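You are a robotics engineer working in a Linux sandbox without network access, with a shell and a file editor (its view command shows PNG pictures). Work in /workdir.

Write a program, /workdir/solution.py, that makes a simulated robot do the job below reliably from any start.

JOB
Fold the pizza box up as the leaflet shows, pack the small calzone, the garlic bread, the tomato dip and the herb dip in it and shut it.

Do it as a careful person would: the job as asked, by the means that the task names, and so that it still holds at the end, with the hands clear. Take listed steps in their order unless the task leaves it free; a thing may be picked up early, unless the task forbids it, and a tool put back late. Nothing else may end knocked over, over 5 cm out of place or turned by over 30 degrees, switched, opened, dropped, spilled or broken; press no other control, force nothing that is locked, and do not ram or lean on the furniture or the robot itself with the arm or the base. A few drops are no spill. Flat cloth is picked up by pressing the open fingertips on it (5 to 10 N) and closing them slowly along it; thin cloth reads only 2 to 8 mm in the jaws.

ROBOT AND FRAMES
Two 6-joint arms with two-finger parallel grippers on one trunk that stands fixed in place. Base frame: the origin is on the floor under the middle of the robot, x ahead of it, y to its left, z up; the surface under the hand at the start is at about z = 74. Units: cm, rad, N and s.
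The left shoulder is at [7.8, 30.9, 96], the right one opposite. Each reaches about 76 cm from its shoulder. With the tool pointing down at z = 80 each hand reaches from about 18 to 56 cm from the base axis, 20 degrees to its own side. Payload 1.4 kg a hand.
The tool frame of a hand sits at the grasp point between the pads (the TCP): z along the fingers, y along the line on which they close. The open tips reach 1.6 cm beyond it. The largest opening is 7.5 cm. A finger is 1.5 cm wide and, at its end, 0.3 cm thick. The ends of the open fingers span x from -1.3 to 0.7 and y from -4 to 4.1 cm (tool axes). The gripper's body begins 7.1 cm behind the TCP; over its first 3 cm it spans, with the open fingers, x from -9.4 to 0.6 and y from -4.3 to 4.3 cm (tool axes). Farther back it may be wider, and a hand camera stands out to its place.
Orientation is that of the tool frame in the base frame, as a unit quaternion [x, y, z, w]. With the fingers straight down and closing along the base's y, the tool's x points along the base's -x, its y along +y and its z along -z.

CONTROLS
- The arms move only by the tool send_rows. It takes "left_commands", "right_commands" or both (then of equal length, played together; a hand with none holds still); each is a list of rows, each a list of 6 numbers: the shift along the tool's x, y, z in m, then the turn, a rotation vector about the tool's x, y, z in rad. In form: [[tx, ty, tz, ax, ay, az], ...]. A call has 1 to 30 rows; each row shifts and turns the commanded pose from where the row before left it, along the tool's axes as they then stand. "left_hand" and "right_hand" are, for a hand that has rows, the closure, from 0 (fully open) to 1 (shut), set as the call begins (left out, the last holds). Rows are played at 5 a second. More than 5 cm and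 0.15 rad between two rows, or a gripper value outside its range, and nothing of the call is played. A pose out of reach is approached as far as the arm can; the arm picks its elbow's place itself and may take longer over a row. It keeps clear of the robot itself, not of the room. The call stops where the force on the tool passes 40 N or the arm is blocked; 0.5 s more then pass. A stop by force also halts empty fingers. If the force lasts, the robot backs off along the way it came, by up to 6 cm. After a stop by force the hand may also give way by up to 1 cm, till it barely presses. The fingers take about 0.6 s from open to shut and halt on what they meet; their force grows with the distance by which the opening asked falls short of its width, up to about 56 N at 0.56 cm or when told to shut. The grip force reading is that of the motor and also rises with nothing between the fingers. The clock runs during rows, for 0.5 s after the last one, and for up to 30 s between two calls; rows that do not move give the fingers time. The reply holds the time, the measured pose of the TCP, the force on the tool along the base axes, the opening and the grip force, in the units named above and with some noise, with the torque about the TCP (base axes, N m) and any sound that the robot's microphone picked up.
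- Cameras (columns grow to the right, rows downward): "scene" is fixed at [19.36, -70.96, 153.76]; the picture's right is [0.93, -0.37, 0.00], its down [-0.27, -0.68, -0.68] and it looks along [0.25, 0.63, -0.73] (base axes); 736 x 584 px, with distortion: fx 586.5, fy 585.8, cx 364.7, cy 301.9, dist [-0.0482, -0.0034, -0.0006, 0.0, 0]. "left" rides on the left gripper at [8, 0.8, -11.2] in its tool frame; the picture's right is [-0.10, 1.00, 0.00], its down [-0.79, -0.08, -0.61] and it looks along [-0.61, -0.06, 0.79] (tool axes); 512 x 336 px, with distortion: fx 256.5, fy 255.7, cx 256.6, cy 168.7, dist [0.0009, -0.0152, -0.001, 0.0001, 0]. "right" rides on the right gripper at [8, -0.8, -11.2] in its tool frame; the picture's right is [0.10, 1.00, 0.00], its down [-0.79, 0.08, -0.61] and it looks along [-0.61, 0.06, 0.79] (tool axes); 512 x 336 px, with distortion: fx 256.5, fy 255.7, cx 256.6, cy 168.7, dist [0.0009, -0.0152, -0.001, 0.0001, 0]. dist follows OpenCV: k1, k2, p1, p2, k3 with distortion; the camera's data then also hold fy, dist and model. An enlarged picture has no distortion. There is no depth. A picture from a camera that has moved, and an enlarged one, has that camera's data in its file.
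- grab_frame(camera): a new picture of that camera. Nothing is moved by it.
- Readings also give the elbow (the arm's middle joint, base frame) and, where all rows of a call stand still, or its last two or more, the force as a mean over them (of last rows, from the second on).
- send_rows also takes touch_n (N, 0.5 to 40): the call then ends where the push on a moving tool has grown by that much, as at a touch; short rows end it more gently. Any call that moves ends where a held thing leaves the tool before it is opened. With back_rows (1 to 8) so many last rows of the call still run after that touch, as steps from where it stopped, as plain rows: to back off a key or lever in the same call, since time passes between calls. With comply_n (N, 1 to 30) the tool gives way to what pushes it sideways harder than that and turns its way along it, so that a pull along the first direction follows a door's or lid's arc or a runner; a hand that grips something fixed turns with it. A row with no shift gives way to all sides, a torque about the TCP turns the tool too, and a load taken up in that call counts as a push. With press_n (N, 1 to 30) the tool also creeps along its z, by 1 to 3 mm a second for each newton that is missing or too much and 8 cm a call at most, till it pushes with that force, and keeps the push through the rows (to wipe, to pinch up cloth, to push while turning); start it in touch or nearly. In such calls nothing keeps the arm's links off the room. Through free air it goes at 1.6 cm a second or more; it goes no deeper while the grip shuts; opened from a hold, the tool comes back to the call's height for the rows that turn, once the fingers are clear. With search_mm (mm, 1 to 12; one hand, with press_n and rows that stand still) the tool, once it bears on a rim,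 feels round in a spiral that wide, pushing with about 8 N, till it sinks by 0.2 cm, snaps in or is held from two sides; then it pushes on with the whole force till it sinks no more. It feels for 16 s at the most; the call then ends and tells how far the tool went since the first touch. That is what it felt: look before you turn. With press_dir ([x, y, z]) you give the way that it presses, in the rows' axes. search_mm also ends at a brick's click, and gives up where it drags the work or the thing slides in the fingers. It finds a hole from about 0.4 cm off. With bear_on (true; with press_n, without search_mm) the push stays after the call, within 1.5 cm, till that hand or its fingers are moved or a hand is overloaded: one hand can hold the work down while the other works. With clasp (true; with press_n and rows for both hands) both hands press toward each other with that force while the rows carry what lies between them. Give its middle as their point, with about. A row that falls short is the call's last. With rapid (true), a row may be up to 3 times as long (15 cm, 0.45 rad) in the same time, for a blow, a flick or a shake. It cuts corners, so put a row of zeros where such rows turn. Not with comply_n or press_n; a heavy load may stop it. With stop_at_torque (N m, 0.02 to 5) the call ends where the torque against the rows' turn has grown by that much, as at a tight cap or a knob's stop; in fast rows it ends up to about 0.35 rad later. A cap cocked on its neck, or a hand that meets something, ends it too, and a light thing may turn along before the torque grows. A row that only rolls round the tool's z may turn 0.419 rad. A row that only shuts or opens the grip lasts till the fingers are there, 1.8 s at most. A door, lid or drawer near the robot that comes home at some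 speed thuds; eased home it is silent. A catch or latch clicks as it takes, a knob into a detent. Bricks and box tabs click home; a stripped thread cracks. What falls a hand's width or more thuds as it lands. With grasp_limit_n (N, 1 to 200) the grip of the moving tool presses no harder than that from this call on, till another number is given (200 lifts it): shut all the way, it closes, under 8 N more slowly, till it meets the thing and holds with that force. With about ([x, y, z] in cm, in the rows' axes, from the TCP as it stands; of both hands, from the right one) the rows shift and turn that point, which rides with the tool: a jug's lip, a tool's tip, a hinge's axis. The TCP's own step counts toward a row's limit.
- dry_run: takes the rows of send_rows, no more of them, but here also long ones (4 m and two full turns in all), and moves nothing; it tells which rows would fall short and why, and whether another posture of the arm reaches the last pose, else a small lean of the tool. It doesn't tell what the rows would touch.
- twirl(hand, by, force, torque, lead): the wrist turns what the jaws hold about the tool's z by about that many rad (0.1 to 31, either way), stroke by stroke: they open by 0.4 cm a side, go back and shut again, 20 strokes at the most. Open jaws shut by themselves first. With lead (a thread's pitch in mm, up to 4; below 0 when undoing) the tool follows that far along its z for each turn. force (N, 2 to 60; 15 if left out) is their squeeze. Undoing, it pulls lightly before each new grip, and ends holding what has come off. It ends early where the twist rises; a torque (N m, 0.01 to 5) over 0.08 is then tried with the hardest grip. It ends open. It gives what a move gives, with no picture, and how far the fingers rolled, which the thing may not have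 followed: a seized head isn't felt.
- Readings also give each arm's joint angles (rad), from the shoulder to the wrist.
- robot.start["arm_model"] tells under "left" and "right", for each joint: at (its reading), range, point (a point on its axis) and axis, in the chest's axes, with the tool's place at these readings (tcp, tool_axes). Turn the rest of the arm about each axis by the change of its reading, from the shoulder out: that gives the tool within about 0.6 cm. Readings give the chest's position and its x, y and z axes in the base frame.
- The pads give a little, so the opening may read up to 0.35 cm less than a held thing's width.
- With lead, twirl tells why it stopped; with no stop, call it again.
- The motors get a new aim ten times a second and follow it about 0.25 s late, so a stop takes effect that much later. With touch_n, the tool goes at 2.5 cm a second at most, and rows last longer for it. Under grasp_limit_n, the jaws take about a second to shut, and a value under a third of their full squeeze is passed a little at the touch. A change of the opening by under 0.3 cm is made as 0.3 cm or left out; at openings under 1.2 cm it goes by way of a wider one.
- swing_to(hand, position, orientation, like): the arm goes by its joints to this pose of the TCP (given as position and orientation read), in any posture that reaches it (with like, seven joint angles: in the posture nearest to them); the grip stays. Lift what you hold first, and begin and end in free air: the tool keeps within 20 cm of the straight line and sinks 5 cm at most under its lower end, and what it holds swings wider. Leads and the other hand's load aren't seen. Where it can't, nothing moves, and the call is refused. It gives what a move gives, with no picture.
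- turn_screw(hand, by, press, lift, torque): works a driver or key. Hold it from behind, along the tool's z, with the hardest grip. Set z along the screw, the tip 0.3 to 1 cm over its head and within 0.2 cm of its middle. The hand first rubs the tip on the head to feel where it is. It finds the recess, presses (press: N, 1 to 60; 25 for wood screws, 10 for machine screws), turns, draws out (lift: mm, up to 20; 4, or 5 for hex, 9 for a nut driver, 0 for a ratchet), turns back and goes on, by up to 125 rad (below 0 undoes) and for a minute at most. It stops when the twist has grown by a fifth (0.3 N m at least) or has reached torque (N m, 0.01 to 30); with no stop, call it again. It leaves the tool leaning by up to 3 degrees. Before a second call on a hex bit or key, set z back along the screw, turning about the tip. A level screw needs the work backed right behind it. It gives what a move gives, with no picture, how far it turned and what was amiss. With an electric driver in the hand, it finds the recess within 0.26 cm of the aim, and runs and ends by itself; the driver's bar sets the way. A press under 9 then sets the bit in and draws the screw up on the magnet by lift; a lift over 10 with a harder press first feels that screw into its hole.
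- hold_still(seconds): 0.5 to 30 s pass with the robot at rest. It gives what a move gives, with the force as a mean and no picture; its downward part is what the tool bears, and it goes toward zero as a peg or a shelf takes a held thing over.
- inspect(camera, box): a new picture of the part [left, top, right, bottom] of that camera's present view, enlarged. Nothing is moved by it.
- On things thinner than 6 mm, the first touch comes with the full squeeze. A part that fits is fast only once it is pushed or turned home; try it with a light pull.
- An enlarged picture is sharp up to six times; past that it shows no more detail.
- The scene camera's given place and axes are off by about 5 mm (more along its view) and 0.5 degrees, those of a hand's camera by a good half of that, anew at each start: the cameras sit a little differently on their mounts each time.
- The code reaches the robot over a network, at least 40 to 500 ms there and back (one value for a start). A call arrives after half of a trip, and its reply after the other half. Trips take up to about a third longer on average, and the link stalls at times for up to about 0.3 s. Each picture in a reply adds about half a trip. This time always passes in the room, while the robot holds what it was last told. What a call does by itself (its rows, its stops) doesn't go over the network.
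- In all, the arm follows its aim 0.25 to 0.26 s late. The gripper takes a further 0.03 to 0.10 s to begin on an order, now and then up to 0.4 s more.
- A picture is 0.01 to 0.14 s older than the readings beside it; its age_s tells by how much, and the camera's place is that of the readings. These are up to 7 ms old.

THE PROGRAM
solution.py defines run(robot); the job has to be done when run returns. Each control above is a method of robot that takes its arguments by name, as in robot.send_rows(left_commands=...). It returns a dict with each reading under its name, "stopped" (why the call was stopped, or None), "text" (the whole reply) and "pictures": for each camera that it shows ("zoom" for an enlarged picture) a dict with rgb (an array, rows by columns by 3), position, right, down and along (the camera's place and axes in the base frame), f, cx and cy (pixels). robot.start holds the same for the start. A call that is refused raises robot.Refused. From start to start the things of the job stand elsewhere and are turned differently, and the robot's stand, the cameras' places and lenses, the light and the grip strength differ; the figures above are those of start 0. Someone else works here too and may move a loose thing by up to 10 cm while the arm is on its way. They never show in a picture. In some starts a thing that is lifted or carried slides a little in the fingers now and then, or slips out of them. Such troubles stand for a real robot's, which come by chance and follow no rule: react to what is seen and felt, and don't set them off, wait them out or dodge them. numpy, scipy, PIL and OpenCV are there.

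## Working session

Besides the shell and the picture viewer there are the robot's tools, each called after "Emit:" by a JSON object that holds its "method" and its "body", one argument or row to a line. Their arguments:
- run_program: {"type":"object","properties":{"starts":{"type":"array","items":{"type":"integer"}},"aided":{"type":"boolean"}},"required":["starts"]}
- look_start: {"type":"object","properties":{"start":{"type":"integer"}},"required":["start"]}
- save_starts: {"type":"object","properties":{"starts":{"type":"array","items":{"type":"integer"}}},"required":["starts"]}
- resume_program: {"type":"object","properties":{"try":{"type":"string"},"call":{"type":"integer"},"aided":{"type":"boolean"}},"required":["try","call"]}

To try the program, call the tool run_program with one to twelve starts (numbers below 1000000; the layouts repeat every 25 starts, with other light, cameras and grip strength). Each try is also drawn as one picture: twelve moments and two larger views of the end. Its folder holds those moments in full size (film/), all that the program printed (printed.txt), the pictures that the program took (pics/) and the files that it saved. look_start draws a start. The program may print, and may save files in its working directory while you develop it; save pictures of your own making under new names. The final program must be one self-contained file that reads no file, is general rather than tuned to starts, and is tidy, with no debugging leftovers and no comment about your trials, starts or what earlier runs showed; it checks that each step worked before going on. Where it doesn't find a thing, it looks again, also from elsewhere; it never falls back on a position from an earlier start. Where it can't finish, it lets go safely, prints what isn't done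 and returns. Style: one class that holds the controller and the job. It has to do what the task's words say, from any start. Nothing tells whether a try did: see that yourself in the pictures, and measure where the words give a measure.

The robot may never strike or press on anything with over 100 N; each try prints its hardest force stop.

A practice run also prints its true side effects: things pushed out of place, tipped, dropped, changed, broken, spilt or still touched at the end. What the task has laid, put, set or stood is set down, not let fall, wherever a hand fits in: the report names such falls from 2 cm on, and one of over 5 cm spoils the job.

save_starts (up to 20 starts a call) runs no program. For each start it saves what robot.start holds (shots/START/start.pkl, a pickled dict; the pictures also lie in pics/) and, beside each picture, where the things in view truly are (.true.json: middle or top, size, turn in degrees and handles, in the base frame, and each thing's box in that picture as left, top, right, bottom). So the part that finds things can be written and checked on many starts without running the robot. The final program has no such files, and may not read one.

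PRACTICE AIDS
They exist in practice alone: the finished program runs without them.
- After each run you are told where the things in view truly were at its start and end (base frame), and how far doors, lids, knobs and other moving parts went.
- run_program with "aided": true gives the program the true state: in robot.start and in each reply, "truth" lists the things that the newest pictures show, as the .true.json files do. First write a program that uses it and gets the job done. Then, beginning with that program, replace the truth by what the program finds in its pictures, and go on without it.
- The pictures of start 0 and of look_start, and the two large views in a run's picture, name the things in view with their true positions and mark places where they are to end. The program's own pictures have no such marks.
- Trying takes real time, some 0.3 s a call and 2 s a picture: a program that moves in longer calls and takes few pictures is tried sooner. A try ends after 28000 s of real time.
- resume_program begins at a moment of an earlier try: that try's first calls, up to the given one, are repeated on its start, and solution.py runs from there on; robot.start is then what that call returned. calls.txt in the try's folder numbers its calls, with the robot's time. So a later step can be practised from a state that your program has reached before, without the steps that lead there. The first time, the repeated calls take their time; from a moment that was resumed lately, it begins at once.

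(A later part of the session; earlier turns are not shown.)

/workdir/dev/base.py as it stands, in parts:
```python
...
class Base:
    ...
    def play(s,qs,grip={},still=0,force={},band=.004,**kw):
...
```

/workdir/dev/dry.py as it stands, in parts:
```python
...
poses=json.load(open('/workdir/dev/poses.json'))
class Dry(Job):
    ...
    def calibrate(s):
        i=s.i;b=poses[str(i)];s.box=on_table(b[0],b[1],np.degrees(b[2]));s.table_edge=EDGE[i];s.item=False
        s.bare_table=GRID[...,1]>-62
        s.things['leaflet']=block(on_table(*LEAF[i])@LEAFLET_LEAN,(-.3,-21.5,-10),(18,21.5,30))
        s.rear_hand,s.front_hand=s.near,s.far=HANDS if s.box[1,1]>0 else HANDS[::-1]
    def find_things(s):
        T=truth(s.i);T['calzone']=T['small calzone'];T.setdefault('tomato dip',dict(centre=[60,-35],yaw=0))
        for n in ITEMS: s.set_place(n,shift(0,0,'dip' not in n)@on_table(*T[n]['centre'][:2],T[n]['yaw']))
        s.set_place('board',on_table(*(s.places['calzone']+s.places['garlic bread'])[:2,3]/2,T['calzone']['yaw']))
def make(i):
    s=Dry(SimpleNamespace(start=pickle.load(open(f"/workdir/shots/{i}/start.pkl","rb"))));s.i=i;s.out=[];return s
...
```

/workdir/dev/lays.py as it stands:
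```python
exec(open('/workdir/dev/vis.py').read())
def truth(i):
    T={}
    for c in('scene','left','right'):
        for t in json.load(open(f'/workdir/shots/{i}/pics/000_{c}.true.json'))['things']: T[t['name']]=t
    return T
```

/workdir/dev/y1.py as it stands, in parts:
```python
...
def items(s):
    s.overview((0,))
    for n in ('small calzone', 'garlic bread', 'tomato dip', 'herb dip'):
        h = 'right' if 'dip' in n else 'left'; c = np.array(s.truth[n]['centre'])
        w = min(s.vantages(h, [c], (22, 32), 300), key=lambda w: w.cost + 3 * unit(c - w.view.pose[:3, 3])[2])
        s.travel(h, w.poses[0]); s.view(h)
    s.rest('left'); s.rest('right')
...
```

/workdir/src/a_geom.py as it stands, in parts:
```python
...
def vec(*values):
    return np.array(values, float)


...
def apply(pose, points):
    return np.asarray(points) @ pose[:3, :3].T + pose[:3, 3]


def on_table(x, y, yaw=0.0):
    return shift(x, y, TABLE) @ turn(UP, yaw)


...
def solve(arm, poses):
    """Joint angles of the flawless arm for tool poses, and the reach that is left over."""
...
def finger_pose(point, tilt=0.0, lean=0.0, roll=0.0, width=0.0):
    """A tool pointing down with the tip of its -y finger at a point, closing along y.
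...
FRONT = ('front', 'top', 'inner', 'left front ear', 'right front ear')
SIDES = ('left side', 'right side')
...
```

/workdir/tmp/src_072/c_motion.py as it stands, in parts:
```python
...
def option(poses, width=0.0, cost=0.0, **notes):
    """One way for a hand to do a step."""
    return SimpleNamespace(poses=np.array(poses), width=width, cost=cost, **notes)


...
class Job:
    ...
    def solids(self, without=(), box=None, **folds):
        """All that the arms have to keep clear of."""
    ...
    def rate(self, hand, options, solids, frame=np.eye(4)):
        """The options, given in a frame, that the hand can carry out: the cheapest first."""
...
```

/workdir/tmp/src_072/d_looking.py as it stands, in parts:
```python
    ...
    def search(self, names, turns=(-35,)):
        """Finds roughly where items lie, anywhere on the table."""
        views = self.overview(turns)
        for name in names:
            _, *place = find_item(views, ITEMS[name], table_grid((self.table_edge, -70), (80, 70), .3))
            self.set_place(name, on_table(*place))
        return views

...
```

Emit:
{"method": "run_program", "body": {
  "starts": [50,76,57,102,60,74],
  "aided": true
}}

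```text
start 50: the program ran to its end; ended at 1258 s after 1032 calls; force stops 0; side effects: pz calzone broken; picture: runs/073_start50/film.png
truly, at the start (base frame, cm): pizza box middle [47.5, -14.2, 74.1], turned -1.0 degrees; small calzone middle [54.0, 33.8, 76.5], turned 142.0 degrees; pizza box inside top [47.5, -14.0, 74.3], turned -1.0 degrees; garlic bread middle [43.7, 42.0, 76.2], turned 142.0 degrees; tomato dip middle [33.7, -41.8, 75.5], turned -107.0 degrees; herb dip middle [56.1, -43.2, 75.5], turned 125.0 degrees; pizza box left front ear middle [35.1, -26.7, 74.1], turned to -0.0 degrees (shut 90.0, open 0.0); pizza box left side middle [35.4, -13.9, 74.1], turned to 0.0 degrees (shut 90.0, open 0.0); pizza box front wall middle [47.2, -26.8, 74.1], turned to -0.0 degrees (shut 90.0, open 0.0); pizza box wall top middle [47.1, -29.6, 74.1], turned to -0.0 degrees (shut 90.0, open 0.0); pizza box inner wall middle [47.1, -32.4, 74.1], turned to 0.0 degrees (shut 90.0, open 0.0); pizza box left back ear middle [35.7, -1.3, 74.1], turned to 0.0 degrees (shut 90.0, open 0.0); serving board middle [49.4, 37.6, 74.5], turned 52.0 degrees; pizza box back wall middle [47.8, -1.6, 74.1], turned to -0.0 degrees (shut 90.0, open 0.0); pizza box right front ear middle [59.3, -27.2, 74.1], turned to -0.0 degrees (shut 90.0, open 0.0); pizza box right side middle [59.6, -14.5, 74.1], turned to 0.0 degrees (shut 90.0, open 0.0)
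truly, at the end (base frame, cm): pizza box middle [47.6, -14.4, 74.2], turned -2.0 degrees; small calzone middle [46.2, 34.2, 76.5], turned 109.0 degrees; pizza box inside top [47.6, -14.2, 74.3], turned -2.0 degrees; garlic bread middle [48.2, 9.6, 75.5], turned 143.0 degrees; tomato dip middle [33.7, -41.8, 75.5], turned -107.0 degrees; herb dip middle [56.1, -43.2, 75.5], turned 125.0 degrees; serving board middle [48.7, 37.9, 74.5], turned 56.0 degrees; pizza box lid flap middle [48.5, 21.9, 74.2], turned to 0.0 degrees (shut 90.0, open 0.0); pizza box left front ear middle [35.1, -26.8, 74.2], turned to 0.0 degrees (shut 90.0, open 0.0); pizza box inner wall middle [47.1, -32.6, 74.2], turned to -0.0 degrees (shut 90.0, open 0.0); pizza box wall top middle [47.1, -29.8, 74.2], turned to -0.0 degrees (shut 90.0, open 0.0); pizza box front wall middle [47.2, -27.0, 74.2], turned to 0.0 degrees (shut 90.0, open 0.0); pizza box lid middle [48.2, 10.3, 74.1], turned to 0.0 degrees (shut 90.0, open 0.0); pizza box left lid wing middle [37.1, 10.9, 74.2], turned to 0.0 degrees (shut 90.0, open 0.0); pizza box left side middle [35.4, -14.1, 74.2], turned to 0.0 degrees (shut 90.0, open 0.0); pizza box right lid wing middle [59.4, 10.3, 74.2], turned to 0.0 degrees (shut 90.0, open 0.0)
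truly, parts that move: pizza box left front ear turns from 90 (shut) to 0 (open) degrees: -0 at the start, -0 to -0 on the way, 0 at the end; pizza box left side turns from 90 (shut) to 0 (open) degrees: 0 at the start, 0 to 0 on the way, 0 at the end; pizza box front wall turns from 90 (shut) to 0 (open) degrees: -0 at the start, -0 to -0 on the way, 0 at the end; pizza box wall top turns from 90 (shut) to 0 (open) degrees: -0 at the start, -0 to -0 on the way, -0 at the end; pizza box inner wall turns from 90 (shut) to 0 (open) degrees: 0 at the start, 0 to 0 on the way, -0 at the end; pizza box left back ear turns from 90 (shut) to 0 (open) degrees: 0 at the start, 0 to 0 on the way, 0 at the end; pizza box back wall turns from 90 (shut) to 0 (open) degrees: -0 at the start, -0 to -0 on the way, -0 at the end; pizza box right front ear turns from 90 (shut) to 0 (open) degrees: -0 at the start, -0 to -0 on the way, -0 at the end

start 76: the program ran to its end; ended at 1204 s after 1062 calls; force stops 0; side effects: pz calzone broken; picture: runs/073_start76/film.png
truly, at the start (base frame, cm): pizza box middle [37.4, -19.0, 74.1], turned 6.0 degrees; small calzone middle [44.8, 43.3, 76.5], turned -58.0 degrees; pizza box inside top [37.4, -18.9, 74.3], turned 6.0 degrees; garlic bread middle [51.7, 32.0, 76.2], turned -58.0 degrees; tomato dip middle [28.6, -45.9, 75.5], turned -108.0 degrees; herb dip middle [46.2, -45.3, 75.5], turned -21.0 degrees; pizza box left side middle [25.3, -20.3, 74.1], turned to 0.0 degrees (shut 90.0, open 0.0); pizza box front wall middle [38.7, -31.6, 74.1], turned to -0.0 degrees (shut 90.0, open 0.0); pizza box left front ear middle [26.6, -33.0, 74.1], turned to -0.0 degrees (shut 90.0, open 0.0); pizza box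 wall top middle [39.0, -34.4, 74.1], turned to -0.0 degrees (shut 90.0, open 0.0); serving board middle [47.9, 38.1, 74.5], turned -148.0 degrees; pizza box back wall middle [36.1, -6.5, 74.1], turned to -0.0 degrees (shut 90.0, open 0.0); pizza box inner wall middle [39.2, -37.1, 74.1], turned to 0.0 degrees (shut 90.0, open 0.0); pizza box left back ear middle [24.1, -7.8, 74.1], turned to 0.0 degrees (shut 90.0, open 0.0); pizza box right side middle [49.4, -17.8, 74.1], turned to 0.0 degrees (shut 90.0, open 0.0); pizza box right front ear middle [50.7, -30.5, 74.1], turned to -0.0 degrees (shut 90.0, open 0.0)
truly, at the end (base frame, cm): pizza box middle [37.4, -19.0, 74.2], turned 6.0 degrees; small calzone middle [53.1, 40.4, 76.5], turned -31.0 degrees; pizza box inside top [37.4, -18.9, 74.3], turned 6.0 degrees; garlic bread middle [34.9, 5.0, 75.5], turned -57.0 degrees; tomato dip middle [28.6, -45.9, 75.5], turned -108.0 degrees; herb dip middle [46.2, -45.3, 75.5], turned -21.0 degrees; serving board middle [49.4, 40.3, 74.5], turned -152.0 degrees; pizza box left front ear middle [26.6, -33.0, 74.2], turned to 0.0 degrees (shut 90.0, open 0.0); pizza box inner wall middle [39.2, -37.1, 74.1], turned to 0.0 degrees (shut 90.0, open 0.0); pizza box wall top middle [39.0, -34.4, 74.1], turned to 0.0 degrees (shut 90.0, open 0.0); pizza box front wall middle [38.7, -31.6, 74.1], turned to 0.0 degrees (shut 90.0, open 0.0); pizza box left side middle [25.3, -20.3, 74.2], turned to -0.0 degrees (shut 90.0, open 0.0); pizza box lid flap middle [33.7, 17.1, 74.1], turned to 0.0 degrees (shut 90.0, open 0.0); pizza box right front ear middle [50.7, -30.5, 74.1], turned to 0.0 degrees (shut 90.0, open 0.0); pepper mill middle [82.0, 50.0, 83.0], turned -90.0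 degrees; pizza box right lid wing middle [45.9, 7.0, 74.1], turned to 0.0 degrees (shut 90.0, open 0.0)
truly, parts that move: pizza box left side turns from 90 (shut) to 0 (open) degrees: 0 at the start, 0 to 0 on the way, -0 at the end; pizza box front wall turns from 90 (shut) to 0 (open) degrees: -0 at the start, -0 to -0 on the way, 0 at the end; pizza box left front ear turns from 90 (shut) to 0 (open) degrees: -0 at the start, -0 to -0 on the way, 0 at the end; pizza box wall top turns from 90 (shut) to 0 (open) degrees: -0 at the start, -0 to -0 on the way, 0 at the end; pizza box back wall turns from 90 (shut) to 0 (open) degrees: -0 at the start, -0 to -0 on the way, -0 at the end; pizza box inner wall turns from 90 (shut) to 0 (open) degrees: 0 at the start, 0 to 0 on the way, 0 at the end; pizza box left back ear turns from 90 (shut) to 0 (open) degrees: 0 at the start, 0 to 0 on the way, -0 at the end; pizza box right side turns from 90 (shut) to 0 (open) degrees: 0 at the start, 0 to 0 on the way, -0 at the end

start 57: the program ran to its end; ended at 1478 s after 1080 calls; force stops 0; side effects: pz calzone broken; picture: runs/073_start57/film.png
truly, at the start (base frame, cm): pizza box middle [43.0, -11.2, 74.1], turned 19.0 degrees; small calzone middle [54.9, 40.9, 76.5], turned 138.0 degrees; pizza box inside top [43.0, -11.0, 74.3], turned 19.0 degrees; garlic bread middle [45.1, 49.8, 76.2], turned 138.0 degrees; tomato dip middle [31.5, -45.4, 75.5], turned -85.0 degrees; herb dip middle [56.1, -38.4, 75.5], turned -61.0 degrees; pizza box left back ear middle [27.4, -3.3, 74.1], turned to 0.0 degrees (shut 90.0, open 0.0); pizza box left side middle [31.6, -15.2, 74.1], turned to 0.0 degrees (shut 90.0, open 0.0); pizza box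 back wall middle [38.8, 0.7, 74.1], turned to -0.0 degrees (shut 90.0, open 0.0); pizza box lid flap middle [31.0, 23.1, 74.1], turned to 0.0 degrees (shut 90.0, open 0.0); pizza box left lid wing middle [24.2, 8.8, 74.1], turned to 0.0 degrees (shut 90.0, open 0.0); serving board middle [50.5, 45.0, 74.5], turned 48.0 degrees; pizza box left front ear middle [35.8, -27.2, 74.1], turned to -0.0 degrees (shut 90.0, open 0.0); pizza box lid middle [34.8, 12.1, 74.1], turned to 0.0 degrees (shut 90.0, open 0.0); pizza box front wall middle [47.2, -23.1, 74.1], turned to -0.0 degrees (shut 90.0, open 0.0); pizza box wall top middle [48.1, -25.7, 74.1], turned to -0.0 degrees (shut 90.0, open 0.0)
truly, at the end (base frame, cm): pizza box middle [43.0, -11.2, 74.2], turned 19.0 degrees; small calzone middle [50.3, 46.0, 76.5], turned 162.0 degrees; garlic bread middle [34.8, 11.5, 75.5], turned 137.0 degrees; tomato dip middle [31.5, -45.4, 75.5], turned -85.0 degrees; herb dip middle [56.1, -38.4, 75.5], turned -61.0 degrees; serving board middle [52.4, 48.1, 74.5], turned 47.0 degrees; pizza box left front ear middle [35.8, -27.2, 74.2], turned to 0.0 degrees (shut 90.0, open 0.0); pizza box lid flap middle [31.0, 23.1, 74.2], turned to 0.0 degrees (shut 90.0, open 0.0); pizza box left side middle [31.6, -15.2, 74.2], turned to 0.0 degrees (shut 90.0, open 0.0); pizza box inner wall middle [49.0, -28.3, 74.1], turned to 0.0 degrees (shut 90.0, open 0.0); pizza box wall top middle [48.1, -25.7, 74.1], turned to 0.0 degrees (shut 90.0, open 0.0); pizza box front wall middle [47.2, -23.1, 74.2], turned to 0.0 degrees (shut 90.0, open 0.0); pizza box lid middle [34.8, 12.1, 74.1], turned to 0.0 degrees (shut 90.0, open 0.0); pizza box left back ear middle [27.4, -3.3, 74.2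], turned to 0.0 degrees (shut 90.0, open 0.0); pepper mill middle [87.0, 55.0, 83.0], turned -90.0 degrees; pizza box right front ear middle [58.7, -19.2, 74.2], turned to 0.0 degrees (shut 90.0, open 0.0)
truly, parts that move: pizza box left back ear turns from 90 (shut) to 0 (open) degrees: 0 at the start, 0 to 0 on the way, 0 at the end; pizza box left side turns from 90 (shut) to 0 (open) degrees: 0 at the start, 0 to 0 on the way, 0 at the end; pizza box back wall turns from 90 (shut) to 0 (open) degrees: -0 at the start, -0 to -0 on the way, -0 at the end; pizza box lid flap turns from 90 (shut) to 0 (open) degrees: 0 at the start, 0 to 0 on the way, 0 at the end; pizza box left lid wing turns from 90 (shut) to 0 (open) degrees: 0 at the start, 0 to 0 on the way, 0 at the end; pizza box left front ear turns from 90 (shut) to 0 (open) degrees: -0 at the start, -0 to -0 on the way, 0 at the end; pizza box lid turns from 90 (shut) to 0 (open) degrees: 0 at the start, 0 to 0 on the way, 0 at the end; pizza box front wall turns from 90 (shut) to 0 (open) degrees: -0 at the start, -0 to -0 on the way, 0 at the end

start 102: the program ran to its end; ended at 1197 s after 1016 calls; force stops 0; side effects: pz calzone broken; picture: runs/073_start102/film.png
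truly, at the start (base frame, cm): pizza box middle [39.2, -12.5, 74.1], turned 24.0 degrees; small calzone middle [61.1, 38.0, 76.5], turned -173.0 degrees; pizza box inside top [39.1, -12.3, 74.3], turned 24.0 degrees; garlic bread middle [48.0, 36.5, 76.2], turned -173.0 degrees; tomato dip middle [27.4, -36.7, 75.5], turned -141.0 degrees; herb dip middle [37.8, -50.0, 75.5], turned -25.0 degrees; pizza box lid middle [29.0, 10.1, 74.1], turned to 0.0 degrees (shut 90.0, open 0.0); pizza box left lid wing middle [18.7, 5.8, 74.1], turned to 0.0 degrees (shut 90.0, open 0.0); pizza box back wall middle [34.0, -1.0, 74.1], turned to -0.0 degrees (shut 90.0, open 0.0); pizza box left back ear middle [23.0, -6.0, 74.1], turned to 0.0 degrees (shut 90.0, open 0.0); pizza box lid flap middle [24.2, 20.7, 74.1], turned to 0.0 degrees (shut 90.0, open 0.0); pizza box right lid wing middle [39.0, 14.9, 74.1], turned to 0.0 degrees (shut 90.0, open 0.0); pizza box left front ear middle [33.4, -29.1, 74.1], turned to -0.0 degrees (shut 90.0, open 0.0); pizza box right back ear middle [45.0, 3.9, 74.1], turned to 0.0 degrees (shut 90.0, open 0.0); pizza box left side middle [28.1, -17.5, 74.1], turned to 0.0 degrees (shut 90.0, open 0.0); pizza box front wall middle [44.3, -24.0, 74.1], turned to -0.0 degrees (shut 90.0, open 0.0)
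truly, at the end (base frame, cm): pizza box middle [39.2, -12.5, 74.2], turned 24.0 degrees; small calzone middle [64.7, 33.5, 76.5], turned 158.0 degrees; pizza box inside top [39.1, -12.3, 74.3], turned 24.0 degrees; garlic bread middle [29.6, 9.4, 75.5], turned -171.0 degrees; tomato dip middle [27.4, -36.7, 75.5], turned -141.0 degrees; herb dip middle [37.8, -50.0, 75.5], turned -25.0 degrees; serving board middle [56.2, 37.9, 74.5], turned 97.0 degrees; pizza box left front ear middle [33.4, -29.1, 74.1], turned to 0.0 degrees (shut 90.0, open 0.0); pepper mill middle [77.0, 55.0, 83.0], turned -90.0 degrees; pizza box left side middle [28.1, -17.5, 74.2], turned to -0.0 degrees (shut 90.0, open 0.0); pizza box inner wall middle [46.6, -29.1, 74.1], turned to 0.0 degrees (shut 90.0, open 0.0); pizza box wall top middle [45.5, -26.6, 74.1], turned to 0.0 degrees (shut 90.0, open 0.0); pizza box front wall middle [44.3, -24.0, 74.1], turned to 0.0 degrees (shut 90.0, open 0.0); pizza box right lid wing middle [39.0, 14.9, 74.1], turned to 0.0 degrees (shut 90.0, open 0.0); box leaflet middle [68.5, 2.6, 87.3], turned -89.0 degrees; cocoa tin middle [96.0, 45.0, 80.3], turned 102.0 degrees
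truly, parts that move: pizza box lid turns from 90 (shut) to 0 (open) degrees: 0 at the start, 0 to 0 on the way, 0 at the end; pizza box left lid wing turns from 90 (shut) to 0 (open) degrees: 0 at the start, 0 to 0 on the way, 0 at the end; pizza box back wall turns from 90 (shut) to 0 (open) degrees: -0 at the start, -0 to -0 on the way, -0 at the end; pizza box left back ear turns from 90 (shut) to 0 (open) degrees: 0 at the start, 0 to 0 on the way, -0 at the end; pizza box lid flap turns from 90 (shut) to 0 (open) degrees: 0 at the start, 0 to 0 on the way, 0 at the end; pizza box right lid wing turns from 90 (shut) to 0 (open) degrees: 0 at the start, 0 to 0 on the way, 0 at the end; pizza box left front ear turns from 90 (shut) to 0 (open) degrees: -0 at the start, -0 to -0 on the way, 0 at the end; pizza box right back ear turns from 90 (shut) to 0 (open) degrees: 0 at the start, 0 to 0 on the way, 0 at the end

start 60: the program ran to its end; ended at 1193 s after 982 calls; force stops 0; side effects: pz calzone broken; picture: runs/073_start60/film.png
truly, at the start (base frame, cm): pizza box middle [45.8, -5.3, 74.1], turned -13.0 degrees; small calzone middle [61.8, 41.9, 76.5], turned 139.0 degrees; pizza box inside top [45.9, -5.1, 74.3], turned -13.0 degrees; garlic bread middle [51.9, 50.7, 76.2], turned 139.0 degrees; tomato dip middle [36.9, -32.8, 75.5], turned 127.0 degrees; herb dip middle [54.3, -40.0, 75.5], turned -11.0 degrees; serving board middle [57.4, 46.0, 74.5], turned 49.0 degrees; pizza box inner wall middle [41.6, -23.0, 74.1], turned to 0.0 degrees (shut 90.0, open 0.0); pizza box lid flap middle [54.3, 30.1, 74.1], turned to 0.0 degrees (shut 90.0, open 0.0); pizza box left lid wing middle [40.8, 21.6, 74.1], turned to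 0.0 degrees (shut 90.0, open 0.0); pizza box wall top middle [42.2, -20.3, 74.1], turned to -0.0 degrees (shut 90.0, open 0.0); pizza box front wall middle [42.9, -17.6, 74.1], turned to -0.0 degrees (shut 90.0, open 0.0); pizza box left front ear middle [31.1, -14.9, 74.1], turned to -0.0 degrees (shut 90.0, open 0.0); pizza box right front ear middle [54.6, -20.5, 74.1], turned to -0.0 degrees (shut 90.0, open 0.0); pizza box lid middle [51.6, 18.7, 74.1], turned to 0.0 degrees (shut 90.0, open 0.0)
truly, at the end (base frame, cm): pizza box middle [45.5, -5.9, 74.1], turned -14.0 degrees; small calzone middle [62.9, 31.6, 75.5], turned 161.0 degrees; pizza box inside top [45.5, -5.7, 74.3], turned -14.0 degrees; garlic bread middle [51.1, 18.0, 75.5], turned 136.0 degrees; tomato dip middle [36.9, -32.8, 75.5], turned 127.0 degrees; herb dip middle [54.3, -40.0, 75.5], turned -11.0 degrees; pizza box lid flap middle [54.1, 29.5, 74.1], turned to -0.0 degrees (shut 90.0, open 0.0); serving board middle [60.7, 48.1, 74.5], turned 54.0 degrees; pizza box lid middle [51.3, 18.2, 74.2], turned to 0.0 degrees (shut 90.0, open 0.0); pizza box right lid wing middle [62.2, 15.9, 74.2], turned to 0.0 degrees (shut 90.0, open 0.0); pizza box left lid wing middle [40.6, 21.1, 74.2], turned to 0.0 degrees (shut 90.0, open 0.0); pizza box inner wall middle [41.2, -23.5, 74.2], turned to 0.0 degrees (shut 90.0, open 0.0); pizza box wall top middle [41.9, -20.8, 74.2], turned to 0.0 degrees (shut 90.0, open 0.0); pizza box left front ear middle [30.7, -15.4, 74.2], turned to 0.0 degrees (shut 90.0, open 0.0); box leaflet middle [76.4, 8.8, 87.3], turned -101.0 degrees; pizza box back wall middle [48.5, 6.4, 74.1], turned to -0.0 degrees (shut 90.0, open 0.0)
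truly, parts that move: pizza box inner wall turns from 90 (shut) to 0 (open) degrees: 0 at the start, 0 to 0 on the way, 0 at the end; pizza box lid flap turns from 90 (shut) to 0 (open) degrees: 0 at the start, 0 to 0 on the way, -0 at the end; pizza box left lid wing turns from 90 (shut) to 0 (open) degrees: 0 at the start, 0 to 0 on the way, 0 at the end; pizza box wall top turns from 90 (shut) to 0 (open) degrees: -0 at the start, -0 to -0 on the way, 0 at the end; pizza box front wall turns from 90 (shut) to 0 (open) degrees: -0 at the start, -0 to -0 on the way, 0 at the end; pizza box left front ear turns from 90 (shut) to 0 (open) degrees: -0 at the start, -0 to -0 on the way, 0 at the end; pizza box right front ear turns from 90 (shut) to 0 (open) degrees: -0 at the start, -0 to -0 on the way, 0 at the end; pizza box lid turns from 90 (shut) to 0 (open) degrees: 0 at the start, 0 to 0 on the way, 0 at the end

start 74: the program ran to its end; ended at 1277 s after 1008 calls; force stops 0; side effects: none; picture: runs/073_start74/film.png
truly, at the start (base frame, cm): pizza box middle [43.3, 0.0, 74.1], turned 9.0 degrees; small calzone middle [69.2, 46.7, 76.5], turned -163.0 degrees; pizza box inside top [43.2, 0.1, 74.3], turned 9.0 degrees; garlic bread middle [56.6, 42.9, 76.2], turned -163.0 degrees; tomato dip middle [52.4, -36.5, 75.5], turned -138.0 degrees; herb dip middle [27.2, -24.6, 75.5], turned 47.0 degrees; pizza box left front ear middle [33.4, -14.6, 74.1], turned to -0.0 degrees (shut 90.0, open 0.0); pizza box left side middle [31.3, -2.0, 74.1], turned to 0.0 degrees (shut 90.0, open 0.0); pizza box lid flap middle [37.3, 35.9, 74.1], turned to 0.0 degrees (shut 90.0, open 0.0); pizza box front wall middle [45.3, -12.5,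 74.1], turned to -0.0 degrees (shut 90.0, open 0.0); pizza box wall top middle [45.8, -15.2, 74.1], turned to -0.0 degrees (shut 90.0, open 0.0); pizza box left back ear middle [29.3, 10.4, 74.1], turned to 0.0 degrees (shut 90.0, open 0.0); pizza box inner wall middle [46.2, -17.9, 74.1], turned to 0.0 degrees (shut 90.0, open 0.0); pizza box lid middle [39.2, 24.4, 74.1], turned to 0.0 degrees (shut 90.0, open 0.0); pizza box left lid wing middle [28.2, 22.9, 74.1], turned to 0.0 degrees (shut 90.0, open 0.0); pizza box back wall middle [41.2, 12.4, 74.1], turned to -0.0 degrees (shut 90.0, open 0.0)
truly, at the end (base frame, cm): pizza box middle [43.3, 0.0, 74.2], turned 9.0 degrees; small calzone middle [71.1, 41.0, 76.5], turned 179.0 degrees; pizza box inside top [43.2, 0.1, 74.3], turned 9.0 degrees; garlic bread middle [39.4, 23.7, 75.5], turned -163.0 degrees; tomato dip middle [52.4, -36.5, 75.5], turned -138.0 degrees; herb dip middle [27.2, -24.6, 75.5], turned 47.0 degrees; serving board middle [64.7, 43.8, 74.5], turned 109.0 degrees; pizza box right lid wing middle [50.2, 26.5, 74.2], turned to 0.0 degrees (shut 90.0, open 0.0); pepper mill middle [82.0, 65.0, 83.0], turned -90.0 degrees; pizza box left front ear middle [33.4, -14.6, 74.2], turned to 0.0 degrees (shut 90.0, open 0.0); pizza box lid flap middle [37.3, 35.9, 74.2], turned to 0.0 degrees (shut 90.0, open 0.0); pizza box inner wall middle [46.2, -17.9, 74.1], turned to 0.0 degrees (shut 90.0, open 0.0); pizza box right back ear middle [53.2, 14.4, 74.2], turned to 0.0 degrees (shut 90.0, open 0.0); pizza box wall top middle [45.8, -15.2, 74.1], turned to 0.0 degrees (shut 90.0, open 0.0); pizza box lid middle [39.2, 24.4, 74.1], turned to 0.0 degrees (shut 90.0, open 0.0); pizza box front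 wall middle [45.3, -12.5, 74.2], turned to 0.0 degrees (shut 90.0, open 0.0)
truly, parts that move: pizza box left front ear turns from 90 (shut) to 0 (open) degrees: -0 at the start, -0 to -0 on the way, 0 at the end; pizza box left side turns from 90 (shut) to 0 (open) degrees: 0 at the start, 0 to 0 on the way, 0 at the end; pizza box lid flap turns from 90 (shut) to 0 (open) degrees: 0 at the start, 0 to 0 on the way, 0 at the end; pizza box front wall turns from 90 (shut) to 0 (open) degrees: -0 at the start, -0 to -0 on the way, 0 at the end; pizza box wall top turns from 90 (shut) to 0 (open) degrees: -0 at the start, -0 to -0 on the way, 0 at the end; pizza box left back ear turns from 90 (shut) to 0 (open) degrees: 0 at the start, 0 to 0 on the way, 0 at the end; pizza box inner wall turns from 90 (shut) to 0 (open) degrees: 0 at the start, 0 to 0 on the way, 0 at the end; pizza box lid turns from 90 (shut) to 0 (open) degrees: 0 at the start, 0 to 0 on the way, 0 at the end
```

```bash
cd /workdir && cat > tmp/x11.py <<'E'
import re,sys
R={}
for n in (50,76,57,102,60,74):
    for l in open(f'runs/073_start{n}/log.txt'):
        m=re.match(r'(\(.*?\)) (.*)',l)
        if not m: continue
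        k,r=m[1].replace(' ',''),m[2]
        wf=re.findall(r'(\d\.\d\d)/(-?[\d.]+)',r)
        if not wf: R.setdefault(k,[]).append('%-24s'%r[:10]);continue
        lean=re.search(r'lean (\S+)',r)[1]
        lost=[i for i,(w,f) in enumerate(wf) if i and float(f)<1.2]
        R.setdefault(k,[]).append('%3s %.1f/%.0f %.1f/%.0f %-8s'%(lean,*map(float,wf[0]),*map(float,wf[1]),'X%d'%lost[0] if lost else '%.1f/%.0f'%tuple(map(float,wf[4]))))
for k,v in R.items(): print('%-15s'%k,'|'.join(v))
E
python3 tmp/x11.py; grep -E "^\(" runs/073_start50/log.txt | head -10 | cut -c1-150;  grep -E "^\(" runs/073_start74/log.txt | head -4 | cut -c1-150
```

```text
(0,0,0,0)        -4 4.8/5 4.8/5 4.8/5   | -0 4.7/5 4.7/5 4.7/5   | -8 4.6/6 4.6/6 4.6/5   |-40 4.5/9 4.5/9 4.5/8   |-40 4.6/5 4.6/4 4.6/4   |-44 4.5/6 4.5/5 4.5/5   
(0,0,-10,0)       0 4.7/6 4.7/6 4.7/5   | -4 4.6/5 4.6/5 4.6/4   |  0 4.5/2 4.0/4 4.0/4   |-39 4.7/5 4.7/6 4.7/5   |-39 4.6/4 4.6/4 4.6/3   |-43 4.4/8 4.4/8 4.3/7   
(0,0,10,0)        0 4.5/0 4.2/4 4.2/5   | -0 4.6/3 4.1/7 4.1/8   | -4 4.7/0 3.9/7 X2      |-39 4.5/5 4.5/6 4.4/5   |-43 4.5/3 4.2/7 4.2/8   |-43 4.5/3 4.5/4 4.5/4   
(0,0,0,0.5)       0 4.4/4 4.0/8 4.0/8   | -0 4.5/4 4.5/3 4.5/4   |  0 4.3/1 3.9/6 X2      |-40 4.6/6 4.6/6 4.6/6   |-40 4.6/5 4.6/5 4.6/4   |-40 4.5/5 4.5/4 4.5/4   
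(0,0,-10,0.5)     0 4.4/4 3.8/8 X2      | -4 4.5/1 3.5/7 X2      |  0 4.3/2 3.9/6 3.9/6   |-39 4.5/4 4.5/4 X2      |-39 4.5/2 4.4/3 X2      |-43 4.5/5 4.5/4 X2      
(0,0,10,0.5)      0 4.6/0 3.7/8 X2      | -0 4.6/0 4.0/5 4.0/4   | -4 4.6/0 3.7/6 X2      |-39 4.5/0 4.0/4 X3      |-43 4.5/4 4.5/5 4.5/4   |-43 4.5/3 4.2/7 4.2/7   
(0,0,0,1)         0 4.6/0 3.8/5 X2      | -0 4.4/1 4.0/5 X2      |  0 4.7/0 3.8/4 X2      |-40 4.4/3 4.3/4 X2      |-40 4.5/3 4.1/6 4.1/6   |-40 4.5/1 3.8/7 3.8/5   
(0,0,-20,0)       0 4.4/3 4.1/8 4.1/8   | 11 4.5/3 4.2/8 4.2/9   |  0 4.7/0 3.9/5 X3      |-41 4.6/3 4.6/3 4.6/2   |-41 4.5/1 3.8/8 X2      |-41 4.5/1 4.0/6 4.0/5   
(0,0,20,0)       -8 4.7/0 3.7/6 3.7/7   | -0 4.7/0 4.0/4 4.0/4   | 11 4.7/0 3.8/4 3.8/4   |-41 4.4/1 4.0/4 X2      |no way [60              |-41 4.4/0 3.3/7 X2      
(0,0,5,0)         0 4.5/1 4.2/5 3.4/4   | -0 4.5/3 4.2/8 4.2/7   | -4 4.4/1 4.0/4 3.9/6   |-40 4.4/5 4.1/7 4.1/7   |-44 4.4/2 4.1/4 4.1/4   |-44 4.4/2 3.9/6 3.9/5   
(1.5,0,0,0)       0 4.4/2 4.1/7 4.0/6   | -0 4.5/2 4.1/6 4.1/6   |  0 4.7/0 3.9/6 3.8/5   |-40 4.5/2 4.1/6 4.1/6   |-40 4.4/2 4.0/6 3.9/5   |-44 4.4/1 3.9/5 3.9/6   
(1.5,0,-10,0)     0 4.5/0 4.0/6 4.0/6   |  0 4.5/1 4.3/3 4.3/3   |  0 4.4/0 3.8/6 3.8/7   |-39 4.4/2 4.1/6 4.1/6   |-39 4.6/0 3.7/5 X2      |-43 4.4/0 3.9/4 3.9/3   
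(1.5,0,8,0)       0 4.3/2 4.2/4 4.2/3   | -0 4.5/2 4.0/6 4.0/6   | -4 4.4/1 3.9/4 3.9/4   |-40 4.7/0 4.1/4 3.8/6   |-40 4.4/2 4.0/4 4.0/4   |-43 4.4/1 3.7/3 X2      
(1.5,20,0,0)      0 4.4/1 4.0/5 4.0/5   | -0 4.5/2 4.2/6 4.2/5   | -0 4.5/1 4.1/4 4.0/2   |-40 4.4/2 3.6/8 X3      |-40 4.5/1 3.7/8 X4      |-44 4.5/0 3.6/6 X2      
(1.5,20,-10,0)    0 4.4/2 4.0/6 4.0/7   | -4 4.5/2 4.1/6 4.1/6   |  0 4.4/1 4.0/5 4.0/4   |-39 4.4/5 4.4/4 X3      |-39 4.5/2 4.3/2 3.6/5   |-39 4.5/0 3.6/9 X3      
(1.5,20,8,0)      0 4.5/1 3.9/8 3.9/8   | -0 4.5/2 4.4/2 4.3/2   | -4 4.6/0 3.8/7 3.8/7   |-40 4.4/1 4.1/5 4.1/5   |no way [61              |-40 4.7/0 3.2/6 X2      
(2.5,0,0,0)       0 4.4/0 3.8/5 3.7/3   | -0 4.4/1 4.0/5 4.0/5   |  0 4.4/0 3.7/3 X2      |-40 4.7/0 2.8/0 X1      |-40 4.4/0 2.9/0 X1      |-40 4.4/0 3.4/6 X2      
(2.5,0,-10,0)     0 4.4/0 3.7/7 3.7/6   | -0 4.4/1 4.0/4 4.0/5   |  0 4.7/0 3.6/6 3.6/3   |-39 4.7/0 3.5/7 X2      |-43 4.7/0 3.4/7 3.3/7   |-39 4.4/0 3.5/6 3.5/7   
(2.5,0,8,0)       0 4.4/0 3.6/7 3.5/3   | -0 4.7/0 3.8/5 X2      | -4 4.4/0 3.5/6 3.5/7   |-40 4.4/0 3.3/8 X2      |-40 4.4/0 3.6/5 X2      |-43 4.4/0 2.7/1 X1      
(2.5,22,0,0)      0 4.4/0 3.8/8 3.8/8   | -0 4.4/1 3.6/7 3.5/4   | -0 4.4/0 3.4/7 3.4/8   |-40 4.5/0 3.9/6 3.9/4   |-40 4.7/0 2.9/0 X1      |-40 4.4/0 3.2/5 X2      
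(2.5,22,-10,0)    0 4.7/0 3.7/6 X3      | -4 4.6/0 3.7/7 3.7/4   |  0 4.4/0 3.9/2 X2      |-39 4.4/0 3.4/7 X2      |-39 4.4/0 2.8/3 X3      |-39 4.4/0 3.2/6 X2      
(2.5,22,8,0)      0 4.5/0 3.8/5 X3      | -0 4.7/0 4.1/2 X2      | -4 4.4/0 3.5/7 3.5/6   |-40 4.7/0 3.6/6 X2      |-40 4.4/0 3.2/5 X3      |-40 4.4/0 3.2/6 X2      
(3.1,30,0,0)     -0 4.4/1 2.9/6 X3      | -0 4.5/1 3.2/7 X3      |  0 4.7/0 3.5/3 X2      |-44 4.4/0 2.8/0 X1      |-36 4.7/0 2.7/3 X2      |-40 4.6/0 2.7/1 X2      
(3.1,30,-10,0)   -0 4.4/0 3.0/7 X2      | -4 4.7/0 2.8/0 X1      |  0 4.6/0 3.3/5 3.2/3   |-43 4.6/0 2.7/0 X1      |-39 4.4/0 2.9/0 X1      |-43 4.6/0 2.9/0 X1      
(3.1,30,8,0)     -0 4.4/0 2.8/7 X5      | -0 4.5/0 2.9/3 X2      | -0 4.4/0 3.2/5 3.2/5   |-43 4.7/0 2.8/0 X1      |-40 4.6/0 2.9/0 X1      |-47 4.7/0 2.9/0 X1      
(0, 0, 0, 0) lean -4 fl1 z -0.04 -0.40(6N) -0.31(5N) 4.79/5.2 4.79/5.3 #171 up 4.78/4.6 mv 4.78/4.4 6s 4.78/4.7 4.78/4.6
(0, 0, -10, 0) lean 0 fl1 z 0.01 -0.28(4N) -0.19(4N) 4.66/6.1 4.66/5.7 #206 up 4.66/5.7 mv 4.66/5.6 6s 4.66/5.3 4.66/5.6
(0, 0, 10, 0) lean 0 fl1 z -0.05 -0.24(4N) -0.21(4N) 4.45/0.4 4.17/4.4 #241 up 4.17/4.9 mv 4.17/5.2 6s 4.17/5.0 4.17/5.3
(0, 0, 0, 0.5) lean 0 fl1 z -0.04 -0.28(5N) 0.20(-1N) 4.39/3.5 4.05/8.1 #282 up 4.05/8.5 mv 4.05/7.8 6s 4.05/8.3 4.05/8.7
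(0, 0, -10, 0.5) lean 0 fl1 z -0.06 -0.28(5N) 0.20(0N) 4.40/3.5 3.76/8.5 #323 up 2.81/0.3 mv 2.81/0.0 6s 2.81/0.0
(0, 0, 10, 0.5) lean 0 fl1 z -0.14 -0.24(4N) 0.27(-2N) 4.61/0.1 3.74/7.8 #360 up 2.70/0.2 mv 2.70/0.2 6s 2.70/0.1
(0, 0, 0, 1) lean 0 fl1 z 0.11 -0.23(5N) 0.90(1N) 4.61/0.0 3.77/5.0 #401 up 2.69/0.0 mv 2.69/0.2 6s 2.69/0.0
(0, 0, -20, 0) lean 0 fl1 z -0.10 -0.83(2N) -0.94(1N) 4.40/3.2 4.08/8.5 #434 up 4.10/7.7 mv 4.10/7.9 6s 4.10/7.8 4.28/4.7
(0, 0, 20, 0) lean -8 fl1 z -0.07 -0.19(5N) -0.08(4N) 4.67/0.0 3.72/5.7 #467 up 3.72/6.0 mv 3.72/6.3 6s 3.72/6.6 3.71/5.5
(0, 0, 5, 0) lean 0 fl1 z -0.06 -0.27(4N) -0.18(4N) 4.51/1.3 4.17/5.2 #502 up 3.42/4.8 mv 3.42/4.1 6s 3.42/4.4 3.43/5.8
(0, 0, 0, 0) lean -44 fl1 z -0.13 -0.36(6N) -0.12(3N) 4.55/6.0 4.55/5.3 #157 up 4.55/5.3 mv 4.55/4.9 6s 4.55/5.4 4.55/5.0
(0, 0, -10, 0) lean -43 fl1 z 0.02 -0.13(5N) -0.03(1N) 4.36/7.8 4.36/8.3 #194 up 4.32/7.7 mv 4.32/7.1 6s 4.32/7.4 4.32/7.1
(0, 0, 10, 0) lean -43 fl1 z 0.11 -0.16(5N) -0.04(1N) 4.55/2.8 4.46/4.0 #227 up 4.46/4.3 mv 4.46/3.6 6s 4.46/3.6 4.46/3.2
(0, 0, 0, 0.5) lean -40 fl1 z -0.02 -0.13(5N) 0.45(-2N) 4.55/4.7 4.55/4.5 #274 up 4.55/4.9 mv 4.55/4.7 6s 4.55/4.5 4.55/4.6
```

```bash
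cd /workdir && export OMP_NUM_THREADS=1
cat > tmp/rail.py <<'E'
import sys; sys.argv=sys.argv[:1]
exec(open('/workdir/dev/dry.py').read())
s=make(5);s.calibrate();s.find_things();s.things={};s.folds.update(dict.fromkeys(FRONT+SIDES,90));arm=s.arms['right'];print(arm.low,arm.high)
hinge=s.hinge('front')
for yaw in (-15,0,12,24):
  for y in (-12,-6,0):
    o=[]
    for x in (35,37.5,40,43,46):
        s.box=on_table(x,y,yaw)
        opts=[option([hinge@finger_pose(vec(along,.85,1.2),0,lean,roll,-1)],1,n=(along,lean,roll)) for along in (-7.5,-6,-4.5,4.5,6,7.5) for lean in(-27,27) for roll in (0,180)]
        opts=[w for w in opts if w.poses[0][2,0]>0 and abs(apply(w.poses[0],(-8.3,0,-8.2))[0])<8.5]
        w=s.rate('right',opts,s.solids(FRONT+('base',)),s.box)
        q=solve(arm,s.box@np.array([w.poses[0] for w in opts]))[0];play=np.minimum(q-arm.low,arm.high-q)
        k=play.min(1).argmax()
        o.append('%s J%d %.2f %s'%(opts[k].n,play[k].argmin()+1,play[k].min(),'%.1f'%w[0].cost if w else '-'))
    print(yaw,y,' | '.join(o))
E
python3 tmp/rail.py; grep -h -A3 "== fold_back_ears" runs/07[12]*/log.txt | grep place | cut -c1-30 | tr '\n' ' '
```

```text
[-2.58 -1.54  0.03 -1.54  0.03 -2.06] [3.02 2.06 3.05 1.54 3.11 2.06]
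-15 -12 (-7.5, 27, 0) J4 0.68 0.0 | (-7.5, 27, 0) J4 0.61 0.0 | (-7.5, 27, 0) J4 0.54 0.0 | (-7.5, 27, 0) J4 0.45 0.0 | (-7.5, 27, 0) J4 0.34 0.1
-15 -6 (-7.5, 27, 0) J4 0.68 0.0 | (-7.5, 27, 0) J4 0.60 0.0 | (-7.5, 27, 0) J4 0.53 0.0 | (-7.5, 27, 0) J4 0.43 0.0 | (-7.5, 27, 0) J4 0.32 0.3
-15 0 (-7.5, 27, 0) J4 0.65 0.0 | (-7.5, 27, 0) J4 0.57 0.0 | (-7.5, 27, 0) J4 0.49 0.0 | (-7.5, 27, 0) J4 0.39 0.0 | (-7.5, 27, 0) J4 0.26 0.7
0 -12 (-7.5, 27, 0) J4 0.56 0.0 | (-7.5, 27, 0) J4 0.49 0.0 | (-7.5, 27, 0) J4 0.41 0.0 | (-7.5, 27, 0) J4 0.31 0.3 | (-7.5, 27, 0) J4 0.19 1.7
0 -6 (-7.5, 27, 0) J4 0.53 0.0 | (-7.5, 27, 0) J4 0.46 0.0 | (-7.5, 27, 0) J4 0.38 0.0 | (-7.5, 27, 0) J4 0.26 0.7 | (-7.5, 27, 0) J4 0.13 2.8
0 0 (-7.5, 27, 0) J4 0.48 0.0 | (-7.5, 27, 0) J4 0.40 0.0 | (-7.5, 27, 0) J4 0.31 0.3 | (-7.5, 27, 0) J4 0.19 1.7 | (-7.5, 27, 0) J4 0.01 -
12 -12 (-7.5, 27, 0) J4 0.49 0.0 | (-7.5, 27, 0) J4 0.41 0.0 | (-7.5, 27, 0) J4 0.33 0.2 | (-7.5, 27, 0) J4 0.21 1.3 | (-7.5, 27, 0) J4 0.06 -
12 -6 (-7.5, 27, 0) J4 0.44 0.0 | (-7.5, 27, 0) J4 0.36 0.1 | (-7.5, 27, 0) J4 0.27 0.6 | (-7.5, 27, 0) J4 0.14 2.5 | (-7.5, 27, 0) J4 -0.05 -
12 0 (-7.5, 27, 0) J4 0.36 0.1 | (-7.5, 27, 0) J4 0.27 0.6 | (-7.5, 27, 0) J4 0.17 1.9 | (-7.5, 27, 0) J4 0.01 - | (-7.5, 27, 0) J4 -0.26 -
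24 -12 (-7.5, 27, 0) J4 0.43 0.0 | (-7.5, 27, 0) J4 0.35 0.1 | (-7.5, 27, 0) J4 0.26 0.7 | (-7.5, 27, 0) J4 0.13 2.8 | (-7.5, 27, 0) J4 -0.08 -
24 -6 (-7.5, 27, 0) J4 0.36 0.1 | (-7.5, 27, 0) J4 0.27 0.6 | (-7.5, 27, 0) J4 0.17 2.0 | (-7.5, 27, 0) J4 0.01 - | (-4.5, 27, 0) J4 -0.27 -
24 0 (-7.5, 27, 0) J4 0.25 0.8 | (-7.5, 27, 0) J4 0.16 2.2 | (-7.5, 27, 0) J4 0.03 - | (-4.5, 27, 0) J4 -0.27 - | (-4.5, 27, 0) J4 -0.27 -
place [39. -5. 8.] cost 0.1+0. place [39. -5. 8.] cost 0.1+0. place [39. -5. 4.] cost 0.3+0. place [39. -5. 8.] cost 0.1+0. place [42. -10. 20.] cost 2.7+ place [39. -5. 8.] cost 0.1+0. place [39. 5. 172.] cost 0.1+0 place [39. -5. 8.] cost 0.1+0. place [39. -5. 12.] cost 0.3+0 place [39. -5. 8.] cost 0.1+0. place [37.5 -7.5 12. ] cost 0. place [39. -5. 8.] cost 0.1+0. place [39. -5. 8.] cost 0.1+0. place [39. -5. 4.] cost 2.3+0. place [39. -5. 8.] cost 0.1+0. place [39. -5. 8.] cost 0.1+0. place [39. -5. 4.] cost 0.3+0. place [39. -5. 8.] cost 0.1+0. place [39. -12.5 8. ] cost 1.1 place [39. -5. 8.] cost 0.1+0. place [42. -5. 12.] cost 0.6+0 place [39. -5. 8.] cost 0.1+0. 
```

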